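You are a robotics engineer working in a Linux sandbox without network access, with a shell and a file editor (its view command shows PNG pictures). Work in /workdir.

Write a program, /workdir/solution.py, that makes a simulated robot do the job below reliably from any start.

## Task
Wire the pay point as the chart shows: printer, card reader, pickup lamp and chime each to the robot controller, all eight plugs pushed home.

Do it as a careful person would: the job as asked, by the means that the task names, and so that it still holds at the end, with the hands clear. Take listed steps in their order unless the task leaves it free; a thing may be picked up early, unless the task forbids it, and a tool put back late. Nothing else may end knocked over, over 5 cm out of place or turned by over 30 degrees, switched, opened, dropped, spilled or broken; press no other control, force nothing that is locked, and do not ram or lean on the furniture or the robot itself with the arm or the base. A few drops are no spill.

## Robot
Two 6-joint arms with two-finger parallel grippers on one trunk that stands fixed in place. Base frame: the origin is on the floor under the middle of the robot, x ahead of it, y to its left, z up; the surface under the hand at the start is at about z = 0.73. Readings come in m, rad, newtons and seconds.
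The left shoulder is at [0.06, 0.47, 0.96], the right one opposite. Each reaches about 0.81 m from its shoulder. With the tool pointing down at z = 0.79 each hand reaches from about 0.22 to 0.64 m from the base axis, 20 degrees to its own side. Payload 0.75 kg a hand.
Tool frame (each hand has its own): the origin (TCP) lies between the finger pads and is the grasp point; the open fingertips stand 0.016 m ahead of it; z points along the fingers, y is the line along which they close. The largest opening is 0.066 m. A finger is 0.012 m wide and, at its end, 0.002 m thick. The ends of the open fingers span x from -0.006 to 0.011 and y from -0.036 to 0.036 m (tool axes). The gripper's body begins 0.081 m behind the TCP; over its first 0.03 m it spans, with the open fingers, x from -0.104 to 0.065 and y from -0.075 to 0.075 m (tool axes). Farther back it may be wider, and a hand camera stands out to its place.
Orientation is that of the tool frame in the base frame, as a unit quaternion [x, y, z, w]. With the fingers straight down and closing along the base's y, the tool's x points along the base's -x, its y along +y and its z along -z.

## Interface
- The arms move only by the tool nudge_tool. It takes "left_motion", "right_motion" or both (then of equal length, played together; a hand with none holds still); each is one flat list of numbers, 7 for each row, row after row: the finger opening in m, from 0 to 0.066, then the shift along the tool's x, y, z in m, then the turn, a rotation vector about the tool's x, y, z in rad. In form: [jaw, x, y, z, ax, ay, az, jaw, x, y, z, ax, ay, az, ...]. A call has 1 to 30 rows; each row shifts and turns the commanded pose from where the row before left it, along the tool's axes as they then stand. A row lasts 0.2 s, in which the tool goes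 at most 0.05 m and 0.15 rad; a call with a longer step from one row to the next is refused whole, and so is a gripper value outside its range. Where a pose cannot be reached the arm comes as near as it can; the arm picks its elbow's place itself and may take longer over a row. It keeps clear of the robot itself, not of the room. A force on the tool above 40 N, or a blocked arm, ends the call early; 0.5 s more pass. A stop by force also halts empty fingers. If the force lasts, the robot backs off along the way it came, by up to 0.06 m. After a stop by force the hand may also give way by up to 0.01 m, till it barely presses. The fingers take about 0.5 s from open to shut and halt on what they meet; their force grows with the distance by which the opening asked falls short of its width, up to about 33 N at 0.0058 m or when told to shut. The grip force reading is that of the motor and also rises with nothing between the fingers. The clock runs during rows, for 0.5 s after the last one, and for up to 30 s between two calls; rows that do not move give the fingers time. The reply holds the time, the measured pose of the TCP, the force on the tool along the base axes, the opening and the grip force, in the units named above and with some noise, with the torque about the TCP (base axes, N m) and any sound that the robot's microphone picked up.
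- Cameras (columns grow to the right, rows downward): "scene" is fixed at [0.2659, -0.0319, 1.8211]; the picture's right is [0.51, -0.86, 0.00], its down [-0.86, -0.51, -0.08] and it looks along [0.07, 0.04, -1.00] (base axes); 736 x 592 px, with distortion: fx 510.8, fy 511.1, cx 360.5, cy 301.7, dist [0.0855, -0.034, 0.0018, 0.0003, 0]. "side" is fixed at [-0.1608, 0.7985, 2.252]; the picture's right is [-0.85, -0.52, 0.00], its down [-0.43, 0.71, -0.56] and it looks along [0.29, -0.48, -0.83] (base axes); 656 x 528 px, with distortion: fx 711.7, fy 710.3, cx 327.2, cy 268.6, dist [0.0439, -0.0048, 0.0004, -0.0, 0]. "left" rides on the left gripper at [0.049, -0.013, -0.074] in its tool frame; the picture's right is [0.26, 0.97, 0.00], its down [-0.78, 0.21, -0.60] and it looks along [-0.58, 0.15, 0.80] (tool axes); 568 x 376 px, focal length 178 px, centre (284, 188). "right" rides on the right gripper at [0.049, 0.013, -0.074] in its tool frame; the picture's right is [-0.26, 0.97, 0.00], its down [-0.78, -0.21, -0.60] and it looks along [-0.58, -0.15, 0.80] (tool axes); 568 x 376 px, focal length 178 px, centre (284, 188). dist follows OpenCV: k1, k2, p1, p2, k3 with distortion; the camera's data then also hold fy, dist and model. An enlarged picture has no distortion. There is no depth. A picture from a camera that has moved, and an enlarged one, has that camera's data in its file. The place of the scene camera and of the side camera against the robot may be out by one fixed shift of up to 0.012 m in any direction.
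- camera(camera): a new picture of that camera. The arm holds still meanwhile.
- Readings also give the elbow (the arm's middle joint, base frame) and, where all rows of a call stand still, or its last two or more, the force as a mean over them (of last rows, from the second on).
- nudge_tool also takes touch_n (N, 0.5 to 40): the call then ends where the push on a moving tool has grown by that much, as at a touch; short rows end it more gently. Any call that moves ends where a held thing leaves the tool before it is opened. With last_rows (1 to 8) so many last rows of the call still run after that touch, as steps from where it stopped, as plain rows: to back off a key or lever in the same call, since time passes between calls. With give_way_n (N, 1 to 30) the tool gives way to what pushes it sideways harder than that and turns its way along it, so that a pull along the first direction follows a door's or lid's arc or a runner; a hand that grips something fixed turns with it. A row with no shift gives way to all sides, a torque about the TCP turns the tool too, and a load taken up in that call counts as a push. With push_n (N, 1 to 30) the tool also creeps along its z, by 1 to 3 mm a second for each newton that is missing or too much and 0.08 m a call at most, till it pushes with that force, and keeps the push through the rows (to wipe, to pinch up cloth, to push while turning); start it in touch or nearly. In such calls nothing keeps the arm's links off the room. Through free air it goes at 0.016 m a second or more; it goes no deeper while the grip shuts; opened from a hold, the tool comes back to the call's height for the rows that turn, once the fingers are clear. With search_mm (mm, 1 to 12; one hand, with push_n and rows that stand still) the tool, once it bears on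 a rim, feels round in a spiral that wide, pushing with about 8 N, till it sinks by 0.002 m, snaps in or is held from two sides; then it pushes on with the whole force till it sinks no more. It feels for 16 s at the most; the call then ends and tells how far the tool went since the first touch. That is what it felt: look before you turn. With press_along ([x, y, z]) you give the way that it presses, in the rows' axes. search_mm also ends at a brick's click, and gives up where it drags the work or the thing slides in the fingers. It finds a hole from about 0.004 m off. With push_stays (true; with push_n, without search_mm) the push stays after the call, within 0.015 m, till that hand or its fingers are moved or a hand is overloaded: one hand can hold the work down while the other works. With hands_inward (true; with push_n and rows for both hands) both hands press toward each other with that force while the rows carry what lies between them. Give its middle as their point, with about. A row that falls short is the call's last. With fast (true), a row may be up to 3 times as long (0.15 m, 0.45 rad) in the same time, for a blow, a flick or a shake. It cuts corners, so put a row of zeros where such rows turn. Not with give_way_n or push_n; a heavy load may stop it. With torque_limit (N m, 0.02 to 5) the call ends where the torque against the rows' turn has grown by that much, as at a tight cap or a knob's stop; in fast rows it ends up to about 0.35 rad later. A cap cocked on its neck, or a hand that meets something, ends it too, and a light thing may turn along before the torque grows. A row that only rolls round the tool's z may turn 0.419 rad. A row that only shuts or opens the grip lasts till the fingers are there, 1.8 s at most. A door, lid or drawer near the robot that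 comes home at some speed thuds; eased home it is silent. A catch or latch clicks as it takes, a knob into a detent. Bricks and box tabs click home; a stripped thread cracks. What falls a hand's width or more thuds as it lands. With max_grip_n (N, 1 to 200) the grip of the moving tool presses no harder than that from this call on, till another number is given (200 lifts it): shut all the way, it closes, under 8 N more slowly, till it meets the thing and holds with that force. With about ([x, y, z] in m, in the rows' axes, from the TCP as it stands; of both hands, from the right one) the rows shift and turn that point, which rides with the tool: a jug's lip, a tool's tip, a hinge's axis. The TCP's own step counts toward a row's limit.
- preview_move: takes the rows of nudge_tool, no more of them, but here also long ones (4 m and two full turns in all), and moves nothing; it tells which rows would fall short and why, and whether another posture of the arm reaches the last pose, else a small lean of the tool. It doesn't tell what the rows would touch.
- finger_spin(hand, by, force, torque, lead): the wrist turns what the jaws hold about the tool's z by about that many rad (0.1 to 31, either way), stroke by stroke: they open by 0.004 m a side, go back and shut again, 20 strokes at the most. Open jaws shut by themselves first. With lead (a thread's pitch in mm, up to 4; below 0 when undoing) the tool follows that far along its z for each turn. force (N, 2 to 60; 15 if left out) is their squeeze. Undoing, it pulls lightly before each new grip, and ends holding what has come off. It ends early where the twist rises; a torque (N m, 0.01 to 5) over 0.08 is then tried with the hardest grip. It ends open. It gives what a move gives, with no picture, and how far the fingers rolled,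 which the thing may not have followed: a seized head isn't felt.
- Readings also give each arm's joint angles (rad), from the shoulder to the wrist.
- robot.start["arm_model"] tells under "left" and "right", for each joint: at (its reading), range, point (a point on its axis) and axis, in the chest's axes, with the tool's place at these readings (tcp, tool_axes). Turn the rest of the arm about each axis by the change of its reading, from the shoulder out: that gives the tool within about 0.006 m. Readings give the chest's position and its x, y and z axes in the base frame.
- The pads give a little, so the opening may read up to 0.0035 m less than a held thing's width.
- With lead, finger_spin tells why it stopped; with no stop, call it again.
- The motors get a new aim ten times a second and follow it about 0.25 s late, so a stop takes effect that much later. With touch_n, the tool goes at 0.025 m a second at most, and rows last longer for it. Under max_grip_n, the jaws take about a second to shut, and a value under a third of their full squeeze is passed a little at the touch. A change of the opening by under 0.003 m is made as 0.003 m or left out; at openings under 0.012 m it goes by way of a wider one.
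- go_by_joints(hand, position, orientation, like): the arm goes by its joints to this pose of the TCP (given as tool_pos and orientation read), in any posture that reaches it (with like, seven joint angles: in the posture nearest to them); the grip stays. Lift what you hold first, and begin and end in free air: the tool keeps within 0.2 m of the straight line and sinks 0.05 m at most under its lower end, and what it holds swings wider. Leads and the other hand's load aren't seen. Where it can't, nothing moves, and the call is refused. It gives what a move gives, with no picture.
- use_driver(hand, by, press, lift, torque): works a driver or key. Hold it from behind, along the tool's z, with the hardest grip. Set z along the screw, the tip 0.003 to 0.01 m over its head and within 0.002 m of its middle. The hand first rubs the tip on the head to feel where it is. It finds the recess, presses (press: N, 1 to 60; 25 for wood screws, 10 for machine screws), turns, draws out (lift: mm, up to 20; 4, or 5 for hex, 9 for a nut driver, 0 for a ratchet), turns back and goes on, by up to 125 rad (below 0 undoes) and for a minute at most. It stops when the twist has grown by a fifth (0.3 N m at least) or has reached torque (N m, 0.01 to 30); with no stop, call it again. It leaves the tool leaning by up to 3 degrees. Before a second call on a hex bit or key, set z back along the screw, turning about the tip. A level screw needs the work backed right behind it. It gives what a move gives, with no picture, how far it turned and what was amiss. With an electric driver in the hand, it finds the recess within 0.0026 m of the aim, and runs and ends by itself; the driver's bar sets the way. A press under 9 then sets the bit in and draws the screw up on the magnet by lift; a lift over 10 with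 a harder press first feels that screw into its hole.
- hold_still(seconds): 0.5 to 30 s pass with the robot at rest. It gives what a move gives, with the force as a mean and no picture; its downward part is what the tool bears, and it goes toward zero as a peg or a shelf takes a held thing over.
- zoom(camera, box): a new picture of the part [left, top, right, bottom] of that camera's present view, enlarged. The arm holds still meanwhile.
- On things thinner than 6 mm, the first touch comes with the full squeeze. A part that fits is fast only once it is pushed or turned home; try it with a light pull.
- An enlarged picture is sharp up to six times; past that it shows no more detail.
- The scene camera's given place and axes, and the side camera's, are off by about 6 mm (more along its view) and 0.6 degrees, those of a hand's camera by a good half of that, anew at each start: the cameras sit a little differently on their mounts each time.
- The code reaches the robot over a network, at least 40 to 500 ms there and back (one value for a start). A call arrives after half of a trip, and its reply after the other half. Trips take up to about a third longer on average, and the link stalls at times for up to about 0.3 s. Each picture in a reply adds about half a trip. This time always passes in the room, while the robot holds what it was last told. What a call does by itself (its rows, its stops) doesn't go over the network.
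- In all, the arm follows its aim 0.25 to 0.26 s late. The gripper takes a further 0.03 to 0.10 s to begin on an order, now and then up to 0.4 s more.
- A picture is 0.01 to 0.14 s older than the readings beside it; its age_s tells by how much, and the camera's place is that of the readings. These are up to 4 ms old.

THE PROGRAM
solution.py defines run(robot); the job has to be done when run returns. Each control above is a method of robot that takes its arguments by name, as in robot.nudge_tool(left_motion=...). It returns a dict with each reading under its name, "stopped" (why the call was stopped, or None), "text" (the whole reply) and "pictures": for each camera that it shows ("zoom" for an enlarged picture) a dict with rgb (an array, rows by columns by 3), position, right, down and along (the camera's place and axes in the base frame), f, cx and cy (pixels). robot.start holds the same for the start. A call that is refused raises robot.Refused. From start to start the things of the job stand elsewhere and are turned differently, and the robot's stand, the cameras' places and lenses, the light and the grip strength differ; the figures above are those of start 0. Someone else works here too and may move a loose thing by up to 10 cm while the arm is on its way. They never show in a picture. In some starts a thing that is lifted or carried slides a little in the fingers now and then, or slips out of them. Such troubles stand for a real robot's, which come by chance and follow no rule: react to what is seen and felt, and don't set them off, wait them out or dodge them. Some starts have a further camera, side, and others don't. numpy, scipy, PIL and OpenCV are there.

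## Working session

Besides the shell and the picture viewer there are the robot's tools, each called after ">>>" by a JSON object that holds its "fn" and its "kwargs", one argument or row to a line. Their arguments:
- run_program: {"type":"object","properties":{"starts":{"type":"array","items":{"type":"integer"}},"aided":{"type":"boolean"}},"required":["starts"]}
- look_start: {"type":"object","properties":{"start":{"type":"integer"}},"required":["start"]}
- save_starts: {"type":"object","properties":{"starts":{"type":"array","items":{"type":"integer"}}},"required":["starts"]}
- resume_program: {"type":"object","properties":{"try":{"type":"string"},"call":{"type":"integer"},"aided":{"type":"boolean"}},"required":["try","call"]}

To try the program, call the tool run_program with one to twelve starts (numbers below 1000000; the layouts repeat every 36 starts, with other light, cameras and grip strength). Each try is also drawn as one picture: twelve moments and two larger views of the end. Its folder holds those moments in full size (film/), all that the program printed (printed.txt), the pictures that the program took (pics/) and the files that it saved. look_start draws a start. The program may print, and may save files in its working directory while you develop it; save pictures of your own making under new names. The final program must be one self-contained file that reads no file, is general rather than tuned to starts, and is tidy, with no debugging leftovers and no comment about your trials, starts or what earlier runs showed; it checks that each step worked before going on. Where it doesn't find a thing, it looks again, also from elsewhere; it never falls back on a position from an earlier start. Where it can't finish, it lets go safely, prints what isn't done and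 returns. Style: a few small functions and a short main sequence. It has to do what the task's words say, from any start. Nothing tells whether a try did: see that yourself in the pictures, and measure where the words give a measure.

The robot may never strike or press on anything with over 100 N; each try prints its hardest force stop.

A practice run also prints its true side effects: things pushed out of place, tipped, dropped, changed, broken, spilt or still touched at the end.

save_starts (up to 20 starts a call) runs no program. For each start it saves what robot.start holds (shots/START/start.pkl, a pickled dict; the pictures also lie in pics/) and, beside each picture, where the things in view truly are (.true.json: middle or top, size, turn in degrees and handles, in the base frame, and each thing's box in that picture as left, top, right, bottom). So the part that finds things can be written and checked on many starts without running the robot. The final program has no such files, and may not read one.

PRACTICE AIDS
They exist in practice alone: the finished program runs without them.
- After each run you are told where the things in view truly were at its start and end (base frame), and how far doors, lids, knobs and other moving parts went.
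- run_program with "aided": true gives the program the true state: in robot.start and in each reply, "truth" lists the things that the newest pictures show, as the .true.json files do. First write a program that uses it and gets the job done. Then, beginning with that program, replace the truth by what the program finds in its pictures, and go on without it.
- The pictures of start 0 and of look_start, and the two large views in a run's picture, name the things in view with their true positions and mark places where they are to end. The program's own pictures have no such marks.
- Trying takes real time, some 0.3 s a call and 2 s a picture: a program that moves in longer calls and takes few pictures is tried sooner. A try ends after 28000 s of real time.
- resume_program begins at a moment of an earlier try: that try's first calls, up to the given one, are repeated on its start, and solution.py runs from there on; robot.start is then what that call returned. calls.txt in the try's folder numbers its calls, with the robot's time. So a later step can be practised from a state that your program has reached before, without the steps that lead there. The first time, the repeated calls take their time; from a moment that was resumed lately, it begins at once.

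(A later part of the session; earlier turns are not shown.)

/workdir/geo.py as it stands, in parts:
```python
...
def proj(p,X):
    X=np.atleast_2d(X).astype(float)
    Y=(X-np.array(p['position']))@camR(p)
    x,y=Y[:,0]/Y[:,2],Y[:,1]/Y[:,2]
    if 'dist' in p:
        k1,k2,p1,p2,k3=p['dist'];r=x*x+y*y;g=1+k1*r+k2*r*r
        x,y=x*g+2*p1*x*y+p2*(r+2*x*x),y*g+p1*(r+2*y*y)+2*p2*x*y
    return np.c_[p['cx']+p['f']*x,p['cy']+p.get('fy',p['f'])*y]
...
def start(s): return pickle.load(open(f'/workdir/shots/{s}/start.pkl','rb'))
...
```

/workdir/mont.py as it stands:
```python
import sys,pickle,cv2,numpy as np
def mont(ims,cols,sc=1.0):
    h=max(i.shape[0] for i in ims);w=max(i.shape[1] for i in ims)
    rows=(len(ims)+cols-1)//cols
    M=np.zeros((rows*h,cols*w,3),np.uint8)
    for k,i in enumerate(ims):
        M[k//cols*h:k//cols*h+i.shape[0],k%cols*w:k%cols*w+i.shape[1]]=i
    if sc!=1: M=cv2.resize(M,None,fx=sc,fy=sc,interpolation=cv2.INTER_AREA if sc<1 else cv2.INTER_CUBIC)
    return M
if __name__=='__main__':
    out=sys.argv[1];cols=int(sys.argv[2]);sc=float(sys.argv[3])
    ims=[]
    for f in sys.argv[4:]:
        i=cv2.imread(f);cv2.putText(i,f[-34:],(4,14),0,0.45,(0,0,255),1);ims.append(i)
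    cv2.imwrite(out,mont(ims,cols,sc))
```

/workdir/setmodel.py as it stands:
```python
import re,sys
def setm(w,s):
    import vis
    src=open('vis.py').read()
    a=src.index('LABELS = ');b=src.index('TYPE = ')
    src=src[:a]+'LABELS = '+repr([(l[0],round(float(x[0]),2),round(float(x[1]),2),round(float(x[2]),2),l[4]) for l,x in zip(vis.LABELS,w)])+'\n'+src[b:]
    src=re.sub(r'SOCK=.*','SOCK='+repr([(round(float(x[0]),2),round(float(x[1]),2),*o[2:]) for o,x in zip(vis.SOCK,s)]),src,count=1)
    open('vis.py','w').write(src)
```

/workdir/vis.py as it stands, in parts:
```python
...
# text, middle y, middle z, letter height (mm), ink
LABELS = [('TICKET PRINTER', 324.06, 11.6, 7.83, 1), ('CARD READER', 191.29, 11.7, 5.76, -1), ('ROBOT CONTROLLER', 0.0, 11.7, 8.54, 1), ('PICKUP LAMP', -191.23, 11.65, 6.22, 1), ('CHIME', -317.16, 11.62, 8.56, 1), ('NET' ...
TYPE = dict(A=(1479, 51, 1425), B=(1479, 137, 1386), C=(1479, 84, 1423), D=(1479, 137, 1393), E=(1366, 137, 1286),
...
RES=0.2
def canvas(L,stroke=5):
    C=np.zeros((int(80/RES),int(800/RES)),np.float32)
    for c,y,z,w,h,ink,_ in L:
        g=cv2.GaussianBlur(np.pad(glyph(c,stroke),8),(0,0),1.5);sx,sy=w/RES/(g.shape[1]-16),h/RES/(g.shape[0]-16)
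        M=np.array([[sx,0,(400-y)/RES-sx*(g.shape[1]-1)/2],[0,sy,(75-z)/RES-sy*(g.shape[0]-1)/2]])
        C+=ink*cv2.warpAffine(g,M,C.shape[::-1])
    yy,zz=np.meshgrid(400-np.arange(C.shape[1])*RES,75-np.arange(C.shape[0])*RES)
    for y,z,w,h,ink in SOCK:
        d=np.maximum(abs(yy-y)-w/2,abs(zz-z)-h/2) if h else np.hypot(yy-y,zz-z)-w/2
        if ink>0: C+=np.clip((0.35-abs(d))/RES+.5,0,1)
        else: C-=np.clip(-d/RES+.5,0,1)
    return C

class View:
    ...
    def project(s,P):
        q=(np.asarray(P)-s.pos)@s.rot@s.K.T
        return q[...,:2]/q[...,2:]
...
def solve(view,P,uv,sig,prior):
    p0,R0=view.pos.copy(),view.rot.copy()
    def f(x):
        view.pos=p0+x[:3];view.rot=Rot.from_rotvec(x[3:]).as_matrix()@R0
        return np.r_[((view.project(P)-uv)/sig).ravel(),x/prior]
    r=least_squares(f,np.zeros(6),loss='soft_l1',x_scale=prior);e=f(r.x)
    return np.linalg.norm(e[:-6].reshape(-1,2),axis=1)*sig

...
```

```bash
cd /workdir; cat > kin.py <<'E'
import numpy as np
from scipy.spatial.transform import Rotation as Rot
class Arm:
    def __init__(s,start,side):
        m=start['arm_model'][side];J=[0,1,3,4,5,6]
        A=np.array(start['chest axes']).T;o=np.array(start['chest position'])
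        s.at=np.array(m['at'])[J];s.range=np.array(m['range'])[J]
        s.point=np.array(m['point'])[J]@A.T+o;s.axis=np.array(m['axis'])[J]@A.T
        s.axis/=np.linalg.norm(s.axis,axis=1)[:,None]
        s.tcp=A@m['tcp']+o;s.R=A@Rot.from_matrix(np.array(m['tool_axes']).T).as_matrix()
    def fk(s,q):
        R=np.eye(3);t=np.zeros(3);ax=[];pt=[]
        for a,p,Q in zip(s.axis,s.point,Rot.from_rotvec(s.axis*(q-s.at)[:,None]).as_matrix()):
            ax.append(R@a);pt.append(R@p+t);t=t+R@(p-Q@p);R=R@Q
        p=R@s.tcp+t;ax=np.array(ax)
        return p,R@s.R,np.r_[np.cross(ax,p-np.array(pt)).T,ax.T]
    def ik(s,p,R,q):
        for i in range(60):
            a,B,J=s.fk(q);e=np.r_[p-a,Rot.from_matrix(R@B.T).as_rotvec()]
            if abs(e).max()<1e-6: break
            d=np.linalg.solve(J.T@J+1e-5*np.eye(6),J.T@e);q=q+d*min(1,0.3/abs(d).max())
        return q,abs(e).max()
E
python3 - <<'E'
from kin import *
import pickle
from geo import start
np.set_printoptions(precision=1,suppress=True,linewidth=200)
for s in (24,4):
    st=start(s);log=pickle.load(open(f'runs/004_start{s}/log.pkl','rb'))
    A={h:Arm(st,h) for h in('left','right')};prev={h:A[h].at for h in A}
    for r in log:
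        if 'cmd' not in r: continue
        h,p,q=r['cmd'];qm=np.array(r[h+'_joint angles'])[[0,1,3,4,5,6]]
        qc,e=A[h].ik(p,Rot.from_quat(q).as_matrix(),qm)
        pf,_,_=A[h].fk(qm)
        print(s,h,'cmd-meas mrad',(qc-qm)*1000,'move',np.round((qc-prev[h])*1000),'fk err',(pf-r[h+'_tool_pos'])*1000,'lag',(p-r[h+'_tool_pos'])*1000,r[h+'_ft_force']);prev[h]=qc
E
```

```text
24 left cmd-meas mrad [  0.1  -4.7   1.5 -17.8   1.6   4.1] move [-681. -876. 1419. -171. -883. -588.] fk err [-0.1 -0.4 -0.2] lag [0.4 2.3 0.8] [1.7, -0.2, 0.3]
24 right cmd-meas mrad [ -3.2  -4.1   5.5 -12.9  -5.3  -1. ] move [-747. -583. 1075.  -52. -857. -717.] fk err [ 0.3 -0.2  0.2] lag [ 0.  -2.9 -0.3] [1.6, -0.9, 0.4]
24 left cmd-meas mrad [  0.3  16.2 -10.9 -17.3  24.4   3.4] move [  139.   797.   -38. -1751.  -232.  2132.] fk err [-0.  -0.4  0.4] lag [4.9 0.1 0.8] [-1.6, 0.9, 0.8]
24 left cmd-meas mrad [  0.1 -11.5 -13.2  18.7   6.1 -27.6] move [ 131. -115.  -98.  451. -183. -574.] fk err [0.2 0.2 0.1] lag [ 4.5 -2.   7.6] [0.0, 0.6, -1.6]
24 left cmd-meas mrad [ -0.1  13.1 -14.8  -1.3   6.9 -11.6] move [ 115.  151. -304.  516.   97. -438.] fk err [0.  0.4 0.1] lag [ 3.1 -1.1 -1.4] [-1.0, 1.3, -0.4]
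24 left cmd-meas mrad [-0.7 11.3 -7.6 -9.2  4.9  2.8] move [ 195.  146.  -53. -439.   92.  500.] fk err [ 0.3 -0.2  0.7] lag [ 2.3 -0.8 -1.5] [-1.4, 1.2, 1.1]
24 left cmd-meas mrad [ -0.4   9.  -11.9   7.6   0.9 -14.2] move [  68.   84. -213.  314.  -25. -363.] fk err [ 0.2  0.3 -0.3] lag [ 1.3 -1.8 -1.9] [-1.2, 2.2, 0.2]
24 left cmd-meas mrad [ -1.1  13.3 -20.3   0.8  11.2  -4.3] move [  -3.  216. -484.  289.  287. -208.] fk err [ 0.1 -0.   0.5] lag [ 2.5 -1.1 -0.7] [-2.3, 3.3, 1.2]
24 left cmd-meas mrad [  3.7   9.5 -17.5  -1.7  -3.8 -14.2] move [   5.   51.  -50. -132. -210. -124.] fk err [ 0.3  0.4 -0.5] lag [ 0.4 -5.1  0.2] [-1.6, 2.7, 0.8]
24 left cmd-meas mrad [ -3.9   0.9   5.5 -11.5  -1.   12.1] move [ 120.   -6.   51. -151.  -22.  149.] fk err [-0.2 -0.5  0.4] lag [ 2.   1.9 -1.2] [1.7, -1.8, -0.1]
24 left cmd-meas mrad [ -0.9   4.3  -7.5 -14.8  15.6   2.1] move [ -771. -1325.  1190.   903.   197. -1075.] fk err [ 0.1 -0.3 -0.1] lag [0.6 2.5 0.8] [1.3, -0.9, 0.3]
24 right cmd-meas mrad [  -12.5   269.7   -36.7 -2236.9   284.8  2222.4] move [  -35.   696.    28. -2924.  -513.  2893.] fk err [-0.3 -0.7 -0.3] lag [ 44.   -4.9 -36.3] [-0.8, 0.6, 0.3]
24 right cmd-meas mrad [ -44.1  271.2  -35.9 -711.4  -30.6  724.2] move [ 480.    8.  -36. 1282.  175. -676.] fk err [-0.1 -0.3  0. ] lag [ 48.6   1.3 -39.8] [-2.0, -1.4, -0.1]
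24 right cmd-meas mrad [ -42.   218.6  -44.8 -596.7   12.6  567.6] move [ 106.  134. -199.  -25.   43.  -22.] fk err [ 0.  -0.2 -0.1] lag [ 47.4   3.3 -34.3] [-1.3, -1.5, 1.4]
24 right cmd-meas mrad [ -37.5  181.6  -51.6 -648.8  -48.7  592.2] move [  39.   66. -177.  222. -164. -379.] fk err [-0.1 -0.2  0. ] lag [ 47.7   3.8 -32.4] [-1.1, -0.9, -0.8]
24 right cmd-meas mrad [ -50.6  191.8  -27.  -555.4  -18.4  498.5] move [239.  21. -15. -47. 146. 168.] fk err [-0.2 -0.3 -0. ] lag [ 46.4   3.1 -39.7] [-0.4, -2.1, 0.3]
24 right cmd-meas mrad [ -49.7  173.9  -54.9 -318.6  -43.3  275. ] move [ 118.  214. -324.  330.  222. -116.] fk err [-0.6 -0.8 -1. ] lag [ 47.4   3.5 -41.6] [-0.2, -2.3, 0.9]
24 right cmd-meas mrad [ -43.   142.2  -48.4 -331.2  -68.6  255.6] move [ -63.   53. -216.   74. -112. -325.] fk err [-0.2 -0.  -0. ] lag [ 46.9   3.2 -33.2] [-1.8, -2.6, 0.3]
24 right cmd-meas mrad [ -31.4  119.4  -26.9 -235.7 -132.9  152. ] move [  50.   56. -187.  497.   58. -521.] fk err [-0.8 -0.5 -0.7] lag [ 43.8   4.  -38.3] [-1.4, -3.2, -0.1]
24 right cmd-meas mrad [   3.8   62.5  176.9 -104.6 -363.    79.4] move [ -663. -1199.  1094.   473.   156.  -689.] fk err [-0.2 -0.5 -0.1] lag [ 26.4  -3.2 -55. ] [0.3, 0.5, 0.4]
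4 left cmd-meas mrad [-3.7  4.2 -0.9 -8.1  5.1 -6. ] move [-391. -912. 1173. -170. -604. -299.] fk err [-0.3  0.1 -0.4] lag [-0.1  2.5 -1.3] [1.4, -0.5, 0.2]
4 right cmd-meas mrad [-0.8 -0.2  4.2 -8.7 -7.8  5.5] move [-569. -594.  937.  -54. -709. -541.] fk err [ 0.1 -0.3 -0.2] lag [ 0.5 -1.7 -1. ] [1.8, 0.0, 0.9]
4 left cmd-meas mrad [  4.5  20.7 -10.8 -16.2  15.5   6. ] move [  139.   797.   -38. -1750.  -233.  2131.] fk err [ 0.3 -0.2  0.2] lag [ 3.5 -2.  -2.2] [-0.6, -0.7, 1.6]
4 left cmd-meas mrad [  8.1  -6.9 -13.2  19.8   5.4 -23.3] move [ 131. -115.  -98.  451. -183. -574.] fk err [0.2 0.2 0.1] lag [ 2.7 -4.6  5.7] [0.1, -0.5, -1.5]
4 left cmd-meas mrad [  5.7  14.9 -13.    4.2   2.2  -4.8] move [ 115.  151. -304.  515.   97. -438.] fk err [ 0.5  0.4 -0.2] lag [ 1.1 -3.6 -3.3] [-1.6, 1.7, -0.2]
4 left cmd-meas mrad [ 2.1  6.  -6.7 -8.6  5.1  4.4] move [ 195.  146.  -53. -439.   92.  500.] fk err [ 0.1 -0.1 -0. ] lag [ 1.4 -1.9  0. ] [-1.3, 1.9, 0.3]
4 left cmd-meas mrad [  4.3   8.8 -14.2   8.   -1.8 -12.5] move [  68.   84. -213.  314.  -25. -363.] fk err [ 0.5  0.4 -0.6] lag [ 0.1 -4.5 -1.5] [-1.4, 2.6, -1.5]
4 left cmd-meas mrad [  2.5  13.3 -18.9   9.    2.7 -11.5] move [  -3.  216. -485.  289.  287. -208.] fk err [0.3 0.2 0.6] lag [ 0.1 -3.8 -1.8] [-1.2, 3.7, 1.3]
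4 left cmd-meas mrad [  4.3   1.4  -0.9  -5.5 -13.5  -2.5] move [   5.   51.  -50. -131. -210. -124.] fk err [-0.2 -0.3  0.2] lag [-2.1 -4.8  0.4] [-1.8, 3.2, 0.3]
4 left cmd-meas mrad [ -3.3 -10.2  10.2  -6.1  -6.7   8.7] move [ 120.   -6.   51. -151.  -22.  149.] fk err [-0.2 -0.1 -0.4] lag [0.9 1.1 2.8] [0.0, -2.2, -0.2]
4 left cmd-meas mrad [-10.7  -2.8   1.1  -6.1  11.1  -9. ] move [ -770. -1325.  1190.   902.   197. -1074.] fk err [ 0.2  0.  -0.1] lag [-0.8  4.6 -0.3] [1.4, -1.0, 0.2]
4 right cmd-meas mrad [  -19.2   273.9   -38.6 -2120.6   276.   2090.9] move [  -36.   696.    28. -2927.  -513.  2895.] fk err [ 0.2 -0.2  0.1] lag [ 45.   -4.1 -36.7] [0.2, 1.4, -1.1]
4 right cmd-meas mrad [ -49.8  271.2  -25.  -716.   -43.5  718.7] move [ 481.    8.  -35. 1283.  175. -676.] fk err [0.6 0.5 0.6] lag [ 47.2   0.7 -42.1] [-1.5, -0.6, -0.2]
4 right cmd-meas mrad [ -48.5  215.7  -42.9 -582.2    3.8  556.1] move [ 106.  134. -199.  -25.   43.  -22.] fk err [ 0.1  0.3 -0.2] lag [ 46.9   3.1 -35. ] [-2.0, -1.9, 0.8]
4 right cmd-meas mrad [ -39.9  180.7  -37.7 -668.   -66.7  611.5] move [  40.   66. -177.  221. -164. -379.] fk err [ 0.3 -0.2  0.1] lag [ 46.4   3.  -34.8] [-1.4, -0.9, 0.5]
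4 right cmd-meas mrad [ -44.8  187.9  -17.1 -555.7  -23.1  498. ] move [239.  21. -15. -46. 147. 168.] fk err [ 0.1 -0.1 -0.5] lag [ 42.8   3.4 -41.5] [0.3, -1.1, 0.3]
4 right cmd-meas mrad [ -45.6  164.9  -31.7 -326.5  -54.3  285.5] move [ 118.  214. -324.  330.  222. -117.] fk err [0.  0.2 0.6] lag [ 44.    1.9 -42. ] [-0.2, -1.7, 0.7]
4 right cmd-meas mrad [ -41.   134.1  -22.1 -341.5  -79.7  271.4] move [ -63.   53. -215.   74. -112. -325.] fk err [-0.2  0.4  0.3] lag [ 43.2   0.2 -36.4] [-2.5, -2.4, 0.5]
4 right cmd-meas mrad [ -24.2  110.2    3.4 -239.7 -147.5  155.4] move [  50.   56. -187.  498.   57. -521.] fk err [0.6 0.1 0.9] lag [ 39.1   2.3 -41.1] [-1.3, -2.6, 0.8]
4 right cmd-meas mrad [  -8.3   68.3  176.8  -97.6 -364.4   56.5] move [ -663. -1199.  1092.   474.   157.  -690.] fk err [0.5 0.4 0.6] lag [ 28.   -3.4 -55.5] [1.8, -0.1, 0.4]
```

```bash
cd /workdir; cat > plugm.py <<'E'
from geo import *
from mont import mont
ims=[];done=set()
for s in (24,4,18):
    L=pickle.load(open(f'runs/004_start{s}/log.pkl','rb'))
    for r in L:
        if r.get('cam')!='scene': continue
        p=r['pictures']['zoom']
        for t in r['truth']:
            if 'plug' not in t['name']: continue
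            c=np.array(t['centre']);a=np.radians(t['yaw']+90);u=np.array([np.cos(a),np.sin(a),0]);v=np.array([-u[1],u[0],0])
            uv=proj(p,c)[0]
            if not(80<uv[0]<656 and 80<uv[1]<512) or (s,tuple(c)) in done: continue
            done.add((s,tuple(c)))
            A,B=np.meshgrid(np.arange(-.05,.045,.0002),np.arange(.025,-.025,-.0002))
            uv=proj(p,c+A.reshape(-1,1)*u+B.reshape(-1,1)*v).reshape(*A.shape,2).astype(np.float32)
            i=cv2.remap(p['rgb'],uv[...,0],uv[...,1],cv2.INTER_CUBIC)[...,::-1].copy()
            for k in range(0,475,50): cv2.line(i,(k,0),(k,12),(0,0,255))
            ims.append(i)
cv2.imwrite('v/a.png',mont(ims,4))
E
python3 plugm.py
```

```text
(no output)
```

View /workdir/v/a.png

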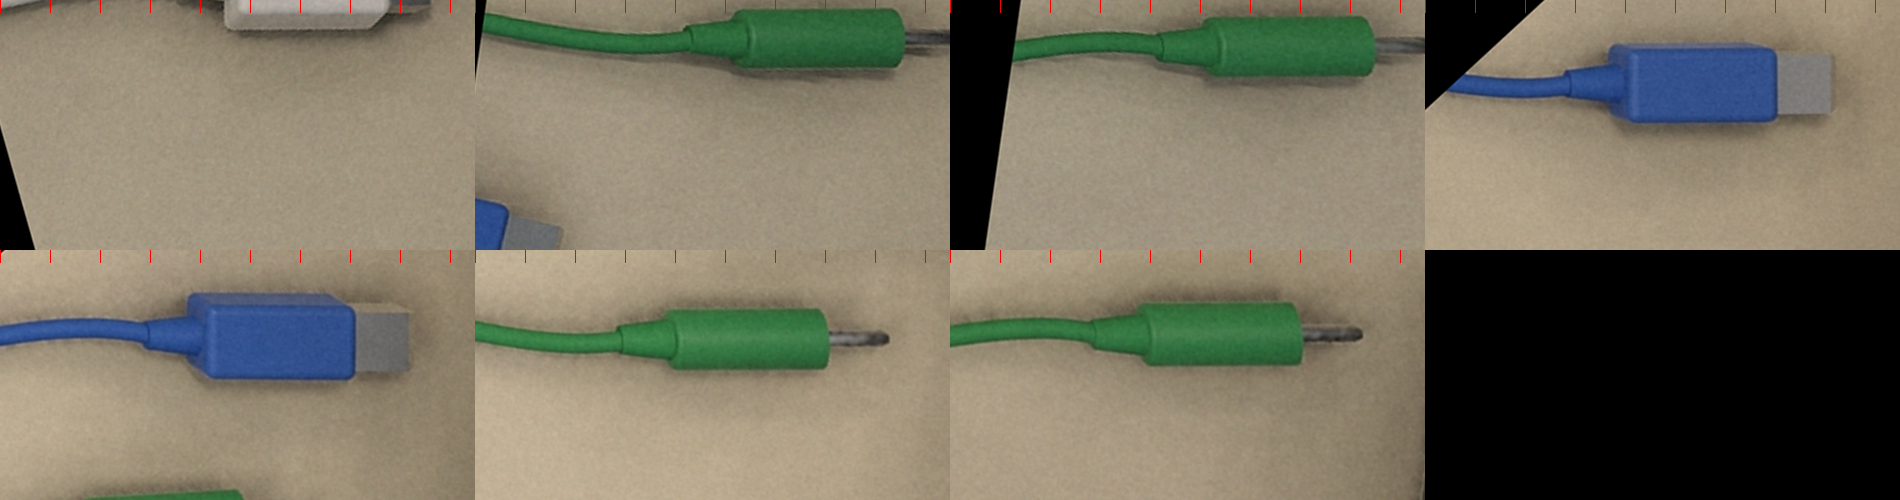

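```bash
cd /workdir; cat > calfit.py <<'E'
from kin import *
import pickle
from geo import start
from scipy.optimize import least_squares
np.set_printoptions(precision=2,suppress=True,linewidth=200)
D=pickle.load(open('loc1.pkl','rb'))
for s in (24,4,18):
  st=start(s)
  for h in('left','right'):
    A=Arm(st,h);obs=[]
    for d in D:
        if d['s']!=s or d['cam']!=h or len(d['F'])<18: continue
        r=d['last'];p=np.array(r[h+'_tool_pos']);R=Rot.from_quat(r[h+'_orientation']).as_matrix()
        q,_=A.ik(p,R,np.array(r[h+'_joint angles'])[[0,1,3,4,5,6]])
        obs.append((q,R.T@(d['p0']+[0.55,-0.04,0.73]-p),R.T@d['R0'],d['pos'],d['rot']))
    def f(x,w):
        out=[]
        for q,c,C,pos,rot in obs:
            p,R,_=A.fk(q+x[:6])
            out+=[(p+R@(c+x[6:9])-[0.55,-0.04,0.73]-x[12:15]-pos)*1000,np.degrees(Rot.from_matrix(R@Rot.from_rotvec(x[9:12]).as_matrix()@C@rot.T).as_rotvec())*3]
        return np.concatenate(out+[x*w*0.5])
    for name,w in (('joints',1/np.array([.05]*6+[.004]*3+[.006]*3+[.1]*3)),('tool',1/np.array([.0001]*6+[.02]*3+[.1]*3+[.1]*3)),('all',1/np.array([.05]*6+[.02]*3+[.1]*3+[.1]*3))):
        r=least_squares(f,np.zeros(15),args=(w,));e=r.fun[:-15].reshape(-1,6)/[1,1,1,3,3,3]
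        print(s,h,name,'rms',np.sqrt((e**2).mean(0)),'dq',np.degrees(r.x[:6]),'mount',r.x[6:9]*1000,np.degrees(r.x[9:12]),'row',r.x[12:]*1000)
E
python3 calfit.py
```

```text
24 left joints rms [0.14 0.42 0.31 0.05 0.06 0.03] dq [ 0.61 -0.51  0.31 -0.9   2.15 -4.  ] mount [-4.02  2.94  4.42] [-0.11  0.08  0.05] row [-15.36 -11.22   5.25]
24 left tool rms [1.02 0.53 0.45 0.2  0.45 0.22] dq [ 0. -0. -0.  0.  0. -0.] mount [ 2.95 -0.8  15.36] [-1.63 -0.82  5.1 ] row [-11.27 -20.9  -10.35]
24 left all rms [0.13 0.38 0.32 0.05 0.07 0.03] dq [ 0.61 -0.46  0.22 -0.9   2.08 -0.73] mount [-3.98  6.45  4.62] [-0.21  0.11  3.35] row [-14.61 -10.83   5.53]
24 right joints rms [0.18 0.58 0.28 0.04 0.1  0.07] dq [-0.56 -0.15 -0.47  0.53 -0.49  0.38] mount [ 6.11  2.2  -3.09] [0.03 0.36 0.01] row [-2.07 -9.39  1.91]
24 right tool rms [0.39 0.69 0.64 0.12 0.14 0.13] dq [-0. -0. -0.  0. -0.  0.] mount [ 6.34  1.11 -4.12] [-0.52  0.23  1.53] row [ -6.83 -12.07  -0.73]
24 right all rms [0.19 0.53 0.27 0.07 0.09 0.08] dq [-0.61 -0.13 -0.61  0.38 -0.48 -0.14] mount [ 6.9   2.72 -2.79] [0.05 0.53 0.55] row [-1.68 -9.18  1.63]
4 left joints rms [0.21 0.37 0.35 0.03 0.1  0.04] dq [ 1.17 -0.08  0.24 -3.08  2.23  2.29] mount [-2.74 -0.74 -2.19] [-0.11  0.24 -0.03] row [-16.58  -8.73   1.28]
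4 left tool rms [1.22 0.81 0.53 0.38 0.36 0.54] dq [ 0.  0. -0. -0.  0. -0.] mount [ -1.14 -10.66   4.04] [-1.29 -1.82  1.02] row [-11.35 -17.67  -5.55]
4 left all rms [0.14 0.37 0.36 0.03 0.09 0.02] dq [ 1.17 -0.09  0.22 -3.2   2.29  0.35] mount [-5.08 -1.13 -4.27] [-0.09  0.35 -2.04] row [-16.39  -7.69   4.36]
4 right joints rms [0.18 0.41 0.43 0.09 0.05 0.03] dq [-0.51  0.1   0.33  0.61 -0.98 -0.07] mount [-0.48 -0.49  3.29] [-0.17 -0.25  0.  ] row [-2.29 -6.48  0.82]
4 right tool rms [0.75 0.41 0.61 0.17 0.17 0.06] dq [-0.  0.  0.  0. -0.  0.] mount [-0.54 -6.71  1.76] [-0.58  0.31  0.64] row [ -3.48 -11.54   4.2 ]
4 right all rms [0.17 0.4  0.42 0.09 0.04 0.02] dq [-0.49  0.1   0.43  0.7  -0.97  0.  ] mount [-0.04 -0.51  4.04] [-0.22 -0.37 -0.09] row [-2.73 -6.67 -0.46]
18 left joints rms [0.18 0.48 0.29 0.07 0.08 0.02] dq [ 1.36  0.04 -0.08 -3.46 -1.52  1.37] mount [-3.54 -1.41  0.71] [-0.   -0.06  0.  ] row [-1.55 -8.1   4.09]
18 left tool rms [0.59 0.7  0.66 0.27 0.68 0.42] dq [ 0. -0. -0. -0. -0. -0.] mount [-15.68  -8.41  -7.88] [ 2.66 -1.79  2.37] row [ 6.93 -4.92 16.82]
18 left all rms [0.14 0.48 0.3  0.07 0.07 0.03] dq [ 1.33  0.04 -0.05 -3.42 -1.49  0.51] mount [-5.38 -1.78 -0.49] [ 0.06 -0.1  -0.81] row [-1.13 -7.53  5.93]
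18 right joints rms [0.07 0.49 0.32 0.03 0.06 0.04] dq [ 0.06  0.03 -0.56 -0.58 -1.41 -1.16] mount [-4.03  0.24  1.73] [ 0.03  0.18 -0.03] row [  3.2  -11.93   4.22]
18 right tool rms [0.47 0.69 0.52 0.09 0.37 0.12] dq [ 0. -0. -0. -0. -0. -0.] mount [-9.7   3.48 -5.18] [-1.66 -0.58 -1.47] row [  1.61 -13.14  10.45]
18 right all rms [0.06 0.46 0.34 0.04 0.06 0.04] dq [ 0.02  0.03 -0.62 -0.63 -1.39 -0.18] mount [-4.51 -0.33  1.3 ] [ 0.03  0.25 -1.02] row [  3.92 -11.71   5.28]
```

```bash
cd /workdir; python3 - <<'E'
import re
s=open('vis.py').read()
a=s.index('LABELS = ');b=s.index('TYPE = ')
s=s[:a]+'''LABELS = [("TICKET PRINTER", 324.05, 11.65, 7.83, 1), ("CARD READER", 191.3, 11.65, 5.76, -1),
          ("ROBOT CONTROLLER", 0, 11.7, 8.54, 1), ("PICKUP LAMP", -191.2, 11.65, 6.22, 1),
          ("CHIME", -317.15, 11.65, 8.56, 1), ("NET", 323.7, 56.4, 7.82, 1), ("DATA", 191.2, 56.35, 7.85, -1),
          ("NET", 78.45, 56.45, 7.82, 1), ("PAY", 26.1, 56.3, 7.82, 1), ("LAMP", -26.2, 56.45, 7.82, 1),
          ("SOUND", -78.1, 56.45, 7.54, 1), ("POWER", -191.3, 56.35, 7.13, 1), ("IN", -317.15, 56.4, 7.85, 1)]
'''+s[b:]
s=re.sub(r'SOCK=.*','SOCK=[(323.8,38,13.2,9.6,1),(191.2,38,13.4,5.8,-1),(78.6,38,13.2,9.6,1),(26.2,38,13.6,6.1,1),(-26.2,38,7.1,0,1),(-78.6,38,5.1,0,1),(-191.3,38,7.1,0,1),(-317.2,38,5.1,0,1)]',s,count=1)
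s=s.replace("        else: C-=np.clip(-d/RES+.5,0,1)","        if abs(y)>300: C-=0.6*np.clip((-d-0.3)/RES+.5,0,1)\n        if ink<0: C-=np.clip(-d/RES+.5,0,1)")
open('vis.py','w').write(s)
E
python3 loc1.py >/dev/null 2>&1; sed -i '/setmodel/d' ba.py; python3 ba.py | head -24
cat > exp1.py <<'E'
import pickle,time
np.set_printoptions(precision=2,suppress=True,linewidth=200)
J6=[0,1,3,4,5,6]
def ori(tilt,yaw=0): return (Rot.from_euler('z',yaw,degrees=True)*Rot.from_euler('y',180-tilt,degrees=True)).as_matrix()
class H:
    def __init__(s,robot,side,log):
        s.robot,s.side,s.log=robot,side,log;s.arm=Arm(robot.start,side);s.read(robot.start);s.cmd=(s.p,s.R);s.qc=s.q;s.jaw=0.066
    def read(s,r):
        s.p=np.array(r[s.side+'_tool_pos']);s.R=Rot.from_quat(r[s.side+'_orientation']).as_matrix()
        s.q,_=s.arm.ik(s.p,s.R,np.array(r[s.side+'_joint angles'])[J6]);s.r=r
    def play(s,poses,tag='',**k):
        rows=[]
        for p,R in poses:
            rows+=[s.jaw,*(s.cmd[1].T@(p-s.cmd[0])),*Rot.from_matrix(s.cmd[1].T@R).as_rotvec()];s.cmd=(p,R)
        r=s.robot.nudge_tool(**{s.side+'_motion':[float(v) for v in rows]},**k);s.read(r)
        s.qc,_=s.arm.ik(*s.cmd,s.q)
        r.update(cmd=(s.side,*s.cmd),q=s.q,qc=s.qc,tag=tag);s.log.append(r)
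        if r['stopped']: print(r['stopped'])
        return r
    def go(s,p,R,tag=''):
        q,e=s.arm.ik(np.array(p),R,s.qc)
        if q[3]>2: q=q+[0,0,0,-np.pi,-2*q[4],np.pi]
        if q[3]<-2: q=q+[0,0,0,np.pi,-2*q[4],-np.pi]
        n=int(max(abs(q-s.qc)/[.06,.06,.08,.14,.1,.14]))+1
        while True:
            P=[s.arm.fk(s.qc+(q-s.qc)*t)[:2] for t in np.linspace(0,1,n+1)]
            if all(np.linalg.norm(a[0]-b[0])<.045 and Rot.from_matrix(a[1].T@b[1]).magnitude()<.14 for a,b in zip(P,P[1:])): break
            n+=1
        r=s.play(P[1:],tag)
        print(s.side,'go',q,e,'lag',(s.cmd[0]-s.p)*1000,(s.qc-s.q)*1000)
    def zoom(s,c,w,tag=''):
        h=w*376/568;u=np.clip(c[0],w/2,568-w/2);v=np.clip(c[1],h/2,376-h/2)
        r=s.robot.zoom(camera=s.side,box=[int(u-w/2),int(v-h/2),int(u+w/2),int(v+h/2)]);r.update(cam=s.side,tag=tag,q=s.q,p=s.p,R=s.R);s.log.append(r);return r
    def cam(s,tag=''):
        r=s.robot.camera(camera=s.side);r.update(cam=s.side,tag=tag,q=s.q,p=s.p,R=s.R);s.log.append(r);return View(r['pictures'][s.side])
def run(robot):
    log=[];L,R=H(robot,'left',log),H(robot,'right',log)
    for h in (L,R):
        y=0.2 if h is L else -0.25
        h.go([0.36,y,0.9],ori(15))
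        for j in (0.066,0.03,0.0):
            h.jaw=j;h.play([h.cmd]*4)
            h.cam('jaw%.3f'%j);h.zoom((284,185),170 if j>0.05 else 100,'jaw%.3f'%j)
        h.jaw=0.066
    T=[t for t in robot.start['truth'] if 'plug' in t['name']]
    for name in ('white','blue','green','red'):
        t=min((t for t in T if name in t['name']),key=lambda t:t['centre'][0]);c=np.array(t['centre'])
        h=L if name in('white','blue') else R
        for yaw,tilt in ((0,30),(-35 if h is L else 35,20)):
            a=np.radians(yaw)
            h.go(c+[-0.01*np.cos(a),-0.01*np.sin(a),0.055],ori(tilt,yaw))
            v=h.cam(name);h.zoom(v.project([0.55,np.clip(c[1],-0.35,0.28),0.76]),284,name+' row');h.zoom(v.project(c),160,name)
        if name=='blue': L.go([0.35,0.3,0.92],ori(15))
    R.go([0.47,-0.12,0.83],ori(35))
    for ax in (1,2,0):
        for d in [1]*7+[-1]*9:
            p0=R.p;R.play([(R.cmd[0]+np.eye(3)[ax]*d*0.001,R.cmd[1])],'step')
            print('step',ax,d,(R.p-p0)*1000,'lag',(R.cmd[0]-R.p)*1000,(R.qc-R.q)*1000)
    for k in range(3):
        R.play([R.cmd]*5);print('still',(R.cmd[0]-R.p)*1000,(R.qc-R.q)*1000)
    for k in range(4):
        R.go(np.array([0.47,-0.12,0.83])+np.random.default_rng(k).normal(0,0.01,3),ori(35))
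        q=R.qc
        R.play([R.arm.fk(q+a*np.array([.6,1,1,1,1,1]))[:2] for a in (.025,.025,-.02,-.02,.015,.015,-.01,-.01,.006,.006,-.003,0)]);print('dither',(R.cmd[0]-R.p)*1000,(R.qc-R.q)*1000)
    L.go([0.42,0.12,0.86],ori(50,-75))
    for j in (0.066,0.0):
        R.jaw=j;R.play([R.cmd]*4)
        v=L.cam('side');L.zoom(v.project(R.p+[-0.03,0,0.04]),200,'side');L.zoom(v.project(R.p),95,'side')
    pickle.dump(log,open('log.pkl','wb'))
E
cat vis.py kin.py exp1.py > solution.py
```

```text
TICKET PRINTER [324.18  11.6    7.83]
CARD READER [191.35  11.7    5.76]
ROBOT CONTROLLER [ 0.   11.69  8.55]
PICKUP LAMP [-191.28   11.64    6.22]
CHIME [-317.23   11.62    8.56]
NET [323.79  56.35   7.81]
DATA [191.24  56.32   7.85]
NET [78.46 56.5   7.82]
PAY [26.11 56.28  7.81]
LAMP [-26.21  56.44   7.84]
SOUND [-78.12  56.45   7.54]
POWER [-191.38   56.37    7.13]
IN [-317.21   56.35    7.92]
[[ 323.93   37.91]
 [ 191.19   37.97]
 [  78.61   38.03]
 [  26.22   38.01]
 [ -26.18   38.  ]
 [ -78.58   37.96]
 [-191.41   37.9 ]
 [-317.57   37.84]] [0.05 0.04 0.   0.04 0.06]
median px 0.11397016667287349
T[ 0.01 -0.05] I[-0.04  0.  ] C[0.1 0. ] K[-0.06  0.25] E[-0.02  0.01] T[-0.02 -0.01] P[ 0.03 -0.11] R[ 0.08 -0.12] I[-0.03  0.04] N[-0.05  0.05] T[-0.06  0.01] E[0.04 0.04] R[ 0.04 -0.1 ] C[-0.03  0.08] A[-0.03 -0.03] R[ 0.07 -0.08] D[-0.02  0.06] R[ 0.09 -0.07] E[0.02 0.07] A[-0.08 -0.03] D[-0.08  0.05] E[-0.03  0.08] R[ 0.09 -0.08] R[ 0.08 -0.03] O[0.01 0.03] B[-0.05 -0.02] O[0.03 0.02] T[-0.05  0.03] C[-0.06  0.01] O[0.   0.01] N[-0.07  0.03] T[-0.01  0.02] R[ 0.19 -0.04] O[-0.03  0.  ] L[-0.   -0.01] L[-0.14 -0.03] E[-0.03  0.01] R[ 0.18 -0.06] P[ 0.01 -0.05] I[0.02 0.03] C[0.02 0.01] K[-0.02  0.21] U[-0.05 -0.09] P[-0.13 -0.07] L[ 0.05 -0.01] A[ 0.07 -0.05] M[0.05 0.16] P[-0.08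 -0.08] C[ 0.01 -0.06] H[0.03 0.06] I[-0.05 -0.04] M[0.05 0.15] E[-0.01 -0.08] N[-0.01  0.02] E[0.01 0.02] T[-0.02 -0.02] D[-0.04  0.08] A[ 0.04 -0.05] T[0.   0.07] A[-0.01 -0.04] N[-0.01 -0.01] E[0.   0.02] T[-0.01 -0.  ] P[-0.01 -0.08] A[ 0.01 -0.08] Y[-0.01  0.22] L[0.02 0.05] A[-0.01 -0.13] M[-0.02  0.23] P[ 0.   -0.06] S[-0.    0.04] O[0.04 0.04] U[-0.   -0.06] N[0.03 0.01] D[-0.01 -0.  ] P[ 0.04 -0.02] O[0.05 0.05] W[-0.1   0.05] E[-0.05  0.04] R[ 0.08 -0.07] I[0.01 0.01] N[-0.01  0.01] s[0.07 0.02] s[0.04 0.02] s[0.04 0.02] s[0.02 0.04] s[0.01 0.03] s[-0.02  0.05] s[-0.05  0.05] s[-0.11  0.02]
```

>>> {"fn": "run_program", "kwargs": {
  "starts": [0,20],
  "aided": true
}}

```text
start 0: the program crashed; ended at 127 s after 107 calls; force stops 0; side effects: none; picture: runs/005_start0/film.png
truly, at the start (base frame, m): blue lead middle [0.364, 0.039, 0.733]; blue plug middle [0.494, -0.013, 0.737], turned -76.0 degrees; blue plug middle [0.454, 0.146, 0.737], turned -76.0 degrees; white lead middle [0.367, 0.383, 0.733]; white plug middle [0.406, 0.251, 0.736], turned -127.0 degrees; white plug middle [0.505, 0.381, 0.736], turned -127.0 degrees; red lead middle [0.303, -0.393, 0.733]; red plug middle [0.378, -0.276, 0.736], turned -69.0 degrees; red plug middle [0.437, -0.428, 0.736], turned -69.0 degrees; green lead middle [0.384, -0.224, 0.733]; green plug middle [0.485, -0.126, 0.736], turned -82.0 degrees; green plug middle [0.509, -0.288, 0.736], turned -82.0 degrees
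truly, at the end (base frame, m): blue lead middle [0.364, 0.039, 0.733]; blue plug middle [0.494, -0.013, 0.737], turned -76.0 degrees; blue plug middle [0.454, 0.146, 0.737], turned -76.0 degrees; white lead middle [0.367, 0.383, 0.733]; white plug middle [0.406, 0.251, 0.736], turned -127.0 degrees; white plug middle [0.505, 0.381, 0.736], turned -127.0 degrees; red lead middle [0.303, -0.393, 0.733]; red plug middle [0.378, -0.276, 0.736], turned -69.0 degrees; red plug middle [0.437, -0.428, 0.736], turned -69.0 degrees; green lead middle [0.384, -0.224, 0.733]; green plug middle [0.485, -0.126, 0.736], turned -82.0 degrees; green plug middle [0.509, -0.288, 0.736], turned -82.0 degrees; wiring chart middle [0.765, -0.045, 0.863], turned -93.0 degrees
lag [ 0.9 -0.3 -0.4] [-3.95  0.11  0.06  5.89 -6.39 -8.52]
step 0 1 [ 1.4 -0.2  0.5] lag [ 0.5 -0.1 -0.9] [-2.29  1.84 -1.17  4.76 -3.29 -4.75]
step 0 1 [0.2 0.1 0. ] lag [ 1.3 -0.2 -0.9] [-3.75  3.02 -3.43  5.95 -3.36 -7.36]
step 0 1 [ 1.  -0.4 -0.5] lag [ 1.3  0.2 -0.4] [ -3.88   1.83  -3.24   7.43  -5.21 -10.38]
step 0 1 [1.1 0.4 0.3] lag [ 1.2 -0.2 -0.7] [-3.57  2.47 -3.22  6.27 -2.99 -7.61]
step 0 -1 [ 0.2 -0.3 -0.6] lag [-0.   0.1 -0.1] [-1.18 -0.2  -0.58  6.   -1.61 -5.45]
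step 0 -1 [0.2 0.2 0.2] lag [-1.2 -0.1 -0.3] [ 0.51 -2.28  4.25  3.25 -2.59 -0.7 ]
step 0 -1 [ 0.1  0.  -0.1] lag [-2.3 -0.1 -0.2] [ 2.32 -4.38  7.86  1.62 -2.62  2.73]
step 0 -1 [-0.2 -0.5 -0.4] lag [-3.1  0.4  0.2] [ 4.19 -5.79  8.89  1.87 -1.9   1.99]
step 0 -1 [-0.2 -0.1 -0.2] lag [-3.9  0.5  0.4] [ 5.66 -7.36 11.06  1.13 -1.49  4.04]
step 0 -1 [-1.1 -1.5 -1.3] lag [-3.8  2.   1.7] [ 7.07 -8.68  9.34  0.63 -3.26  3.57]
step 0 -1 [-0.3 -0.3 -0.4] lag [-4.5  2.3  2.1] [  8.5  -10.31  10.79   0.73  -2.92   2.68]
step 0 -1 [-0.2 -0.4 -0.7] lag [-5.3  2.7  2.8] [  9.87 -13.03  13.08   1.36  -3.73   3.71]
step 0 -1 [-1.6 -0.9 -1.3] lag [-4.7  3.6  4.1] [ 10.17 -13.69   9.76   2.29  -2.92   2.07]
still [-4.4  3.6  4.2] [  9.83 -13.15   8.28   3.1   -1.87   2.65]
still [-4.2  3.5  4.2] [  9.36 -13.     8.01   3.27  -2.05   2.08]
still [-4.   3.6  4.3] [  9.17 -12.67   6.94   3.97  -1.65   1.04]
right go [ 0.87  0.59  1.61 -0.78  0.67  1.42] 1.3141335139711307e-07 lag [ 0.56  5.58 13.  ] [  4.77 -22.1   -6.66  10.82   2.54 -11.15]
Traceback (most recent call last):
  File "solution.py", line 226, in run
    R.play([R.arm.fk(q+a*np.array([.6,1,1,1,1,1]))[:2] for a in (.025,.025,-.02,-.02,.015,.015,-.01,-.01,.006,.006,-.003,0)]);print('dither',(R.cmd[0]-R.p)*1000,(R.qc-R.q)*1000)
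    ~~~~~~^^^^^^^^^^^^^^^^^^^^^^^^^^^^^^^^^^^^^^^^^^^^^^^^^^^^^^^^^^^^^^^^^^^^^^^^^^^^^^^^^^^^^^^^^^^^^^^^^^^^^^^^^^^^^^^^^^^
  File "solution.py", line 177, in play
    r=s.robot.nudge_tool(**{s.side+'_motion':[float(v) for v in rows]},**k);s.read(r)
Refused: row 3 steps farther than a row can; nothing moved

start 20: the program crashed; ended at 98 s after 107 calls; force stops 0; side effects: none; picture: runs/005_start20/film.png
truly, at the start (base frame, m): blue lead middle [0.356, 0.068, 0.733]; blue plug middle [0.462, -0.023, 0.737], turned -95.0 degrees; blue plug middle [0.476, 0.14, 0.737], turned -95.0 degrees; white lead middle [0.309, 0.257, 0.733]; white plug middle [0.438, 0.206, 0.736], turned -75.0 degrees; white plug middle [0.396, 0.364, 0.736], turned -75.0 degrees; red lead middle [0.294, -0.307, 0.733]; red plug middle [0.401, -0.219, 0.736], turned -87.0 degrees; red plug middle [0.41, -0.383, 0.736], turned -87.0 degrees; green lead middle [0.34, -0.045, 0.734]; green plug middle [0.465, 0.019, 0.736], turned -99.0 degrees; green plug middle [0.44, -0.143, 0.736], turned -99.0 degrees
truly, at the end (base frame, m): blue lead middle [0.356, 0.068, 0.733]; blue plug middle [0.462, -0.023, 0.737], turned -95.0 degrees; blue plug middle [0.476, 0.14, 0.737], turned -95.0 degrees; white lead middle [0.309, 0.257, 0.733]; white plug middle [0.438, 0.206, 0.736], turned -75.0 degrees; white plug middle [0.396, 0.364, 0.736], turned -75.0 degrees; red lead middle [0.294, -0.307, 0.733]; red plug middle [0.401, -0.219, 0.736], turned -87.0 degrees; red plug middle [0.41, -0.383, 0.736], turned -87.0 degrees; green lead middle [0.34, -0.045, 0.734]; green plug middle [0.465, 0.019, 0.736], turned -99.0 degrees; green plug middle [0.44, -0.143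, 0.736], turned -99.0 degrees; wiring chart middle [0.755, -0.054, 0.863], turned -93.0 degrees
 0.2] lag [ 2.3 -1.7 -1.3] [-6.87  2.37  0.71 -0.99 -7.9  -2.9 ]
step 0 1 [ 0.1  0.  -0.1] lag [ 3.2 -1.7 -1.2] [-7.67  3.86 -1.66 -3.25 -7.39 -0.25]
step 0 1 [1.3 0.  0.3] lag [ 2.9 -1.7 -1.5] [ -8.38   3.04   0.23  -0.5  -10.79  -3.84]
step 0 1 [0.1 0.1 0. ] lag [ 3.8 -1.8 -1.5] [-9.46  5.17 -3.85  1.03 -8.14 -7.39]
step 0 1 [ 1.7 -0.3  0. ] lag [ 3.1 -1.5 -1.5] [-7.86  4.59 -2.74  0.4  -7.6  -5.36]
step 0 -1 [ 0.1  0.  -0.4] lag [ 2.  -1.5 -1.1] [-6.06  1.89  0.78 -0.6  -7.15 -2.73]
step 0 -1 [0.1 0.  0. ] lag [ 0.9 -1.5 -1.1] [-4.25 -0.02  4.43 -2.45 -7.36  0.97]
step 0 -1 [ 0.  -0.1  0. ] lag [-0.1 -1.4 -1.1] [-2.46 -1.54  7.35 -3.97 -7.33  4.25]
step 0 -1 [ 0.2 -0.1  0. ] lag [-1.3 -1.3 -1.1] [-0.14 -3.12 10.38 -5.76 -6.32  3.79]
step 0 -1 [ 0.  -0.1 -0.1] lag [-2.3 -1.2 -1. ] [ 1.5  -4.79 12.89 -5.78 -5.9   5.51]
step 0 -1 [-0.9 -1.1 -1.1] lag [-2.4 -0.1  0.1] [ 2.15 -6.74 12.32 -3.62 -8.21  2.54]
step 0 -1 [-0.8 -1.4 -1.6] lag [-2.6  1.3  1.7] [ 4.46 -8.34  9.59 -2.63 -5.99  2.36]
step 0 -1 [-1.3  1.3 -0.1] lag [-2.3 -0.   1.8] [  2.82 -10.46  14.16  -7.91  -8.27   8.17]
step 0 -1 [-0.6 -0.9 -1. ] lag [-2.7  0.9  2.8] [  4.07 -12.35  13.58  -5.34  -8.31   4.77]
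still [-2.2  0.7  2.9] [  3.64 -11.96  13.31  -8.59  -8.28   8.96]
still [-1.9  1.   2.9] [  3.03 -11.62  12.65  -7.85 -10.29   8.32]
still [-1.7  1.   2.9] [  2.7  -11.28  12.    -7.53 -10.26   7.66]
right go [ 0.87  0.59  1.61 -0.78  0.67  1.42] 1.3155428230798362e-07 lag [ 3.66  3.58 12.6 ] [ -1.85 -20.01  -6.93   2.69  -2.46  -7.51]
Traceback (most recent call last):
  File "solution.py", line 226, in run
    R.play([R.arm.fk(q+a*np.array([.6,1,1,1,1,1]))[:2] for a in (.025,.025,-.02,-.02,.015,.015,-.01,-.01,.006,.006,-.003,0)]);print('dither',(R.cmd[0]-R.p)*1000,(R.qc-R.q)*1000)
    ~~~~~~^^^^^^^^^^^^^^^^^^^^^^^^^^^^^^^^^^^^^^^^^^^^^^^^^^^^^^^^^^^^^^^^^^^^^^^^^^^^^^^^^^^^^^^^^^^^^^^^^^^^^^^^^^^^^^^^^^^
  File "solution.py", line 177, in play
    r=s.robot.nudge_tool(**{s.side+'_motion':[float(v) for v in rows]},**k);s.read(r)
Refused: row 3 steps farther than a row can; nothing moved
```

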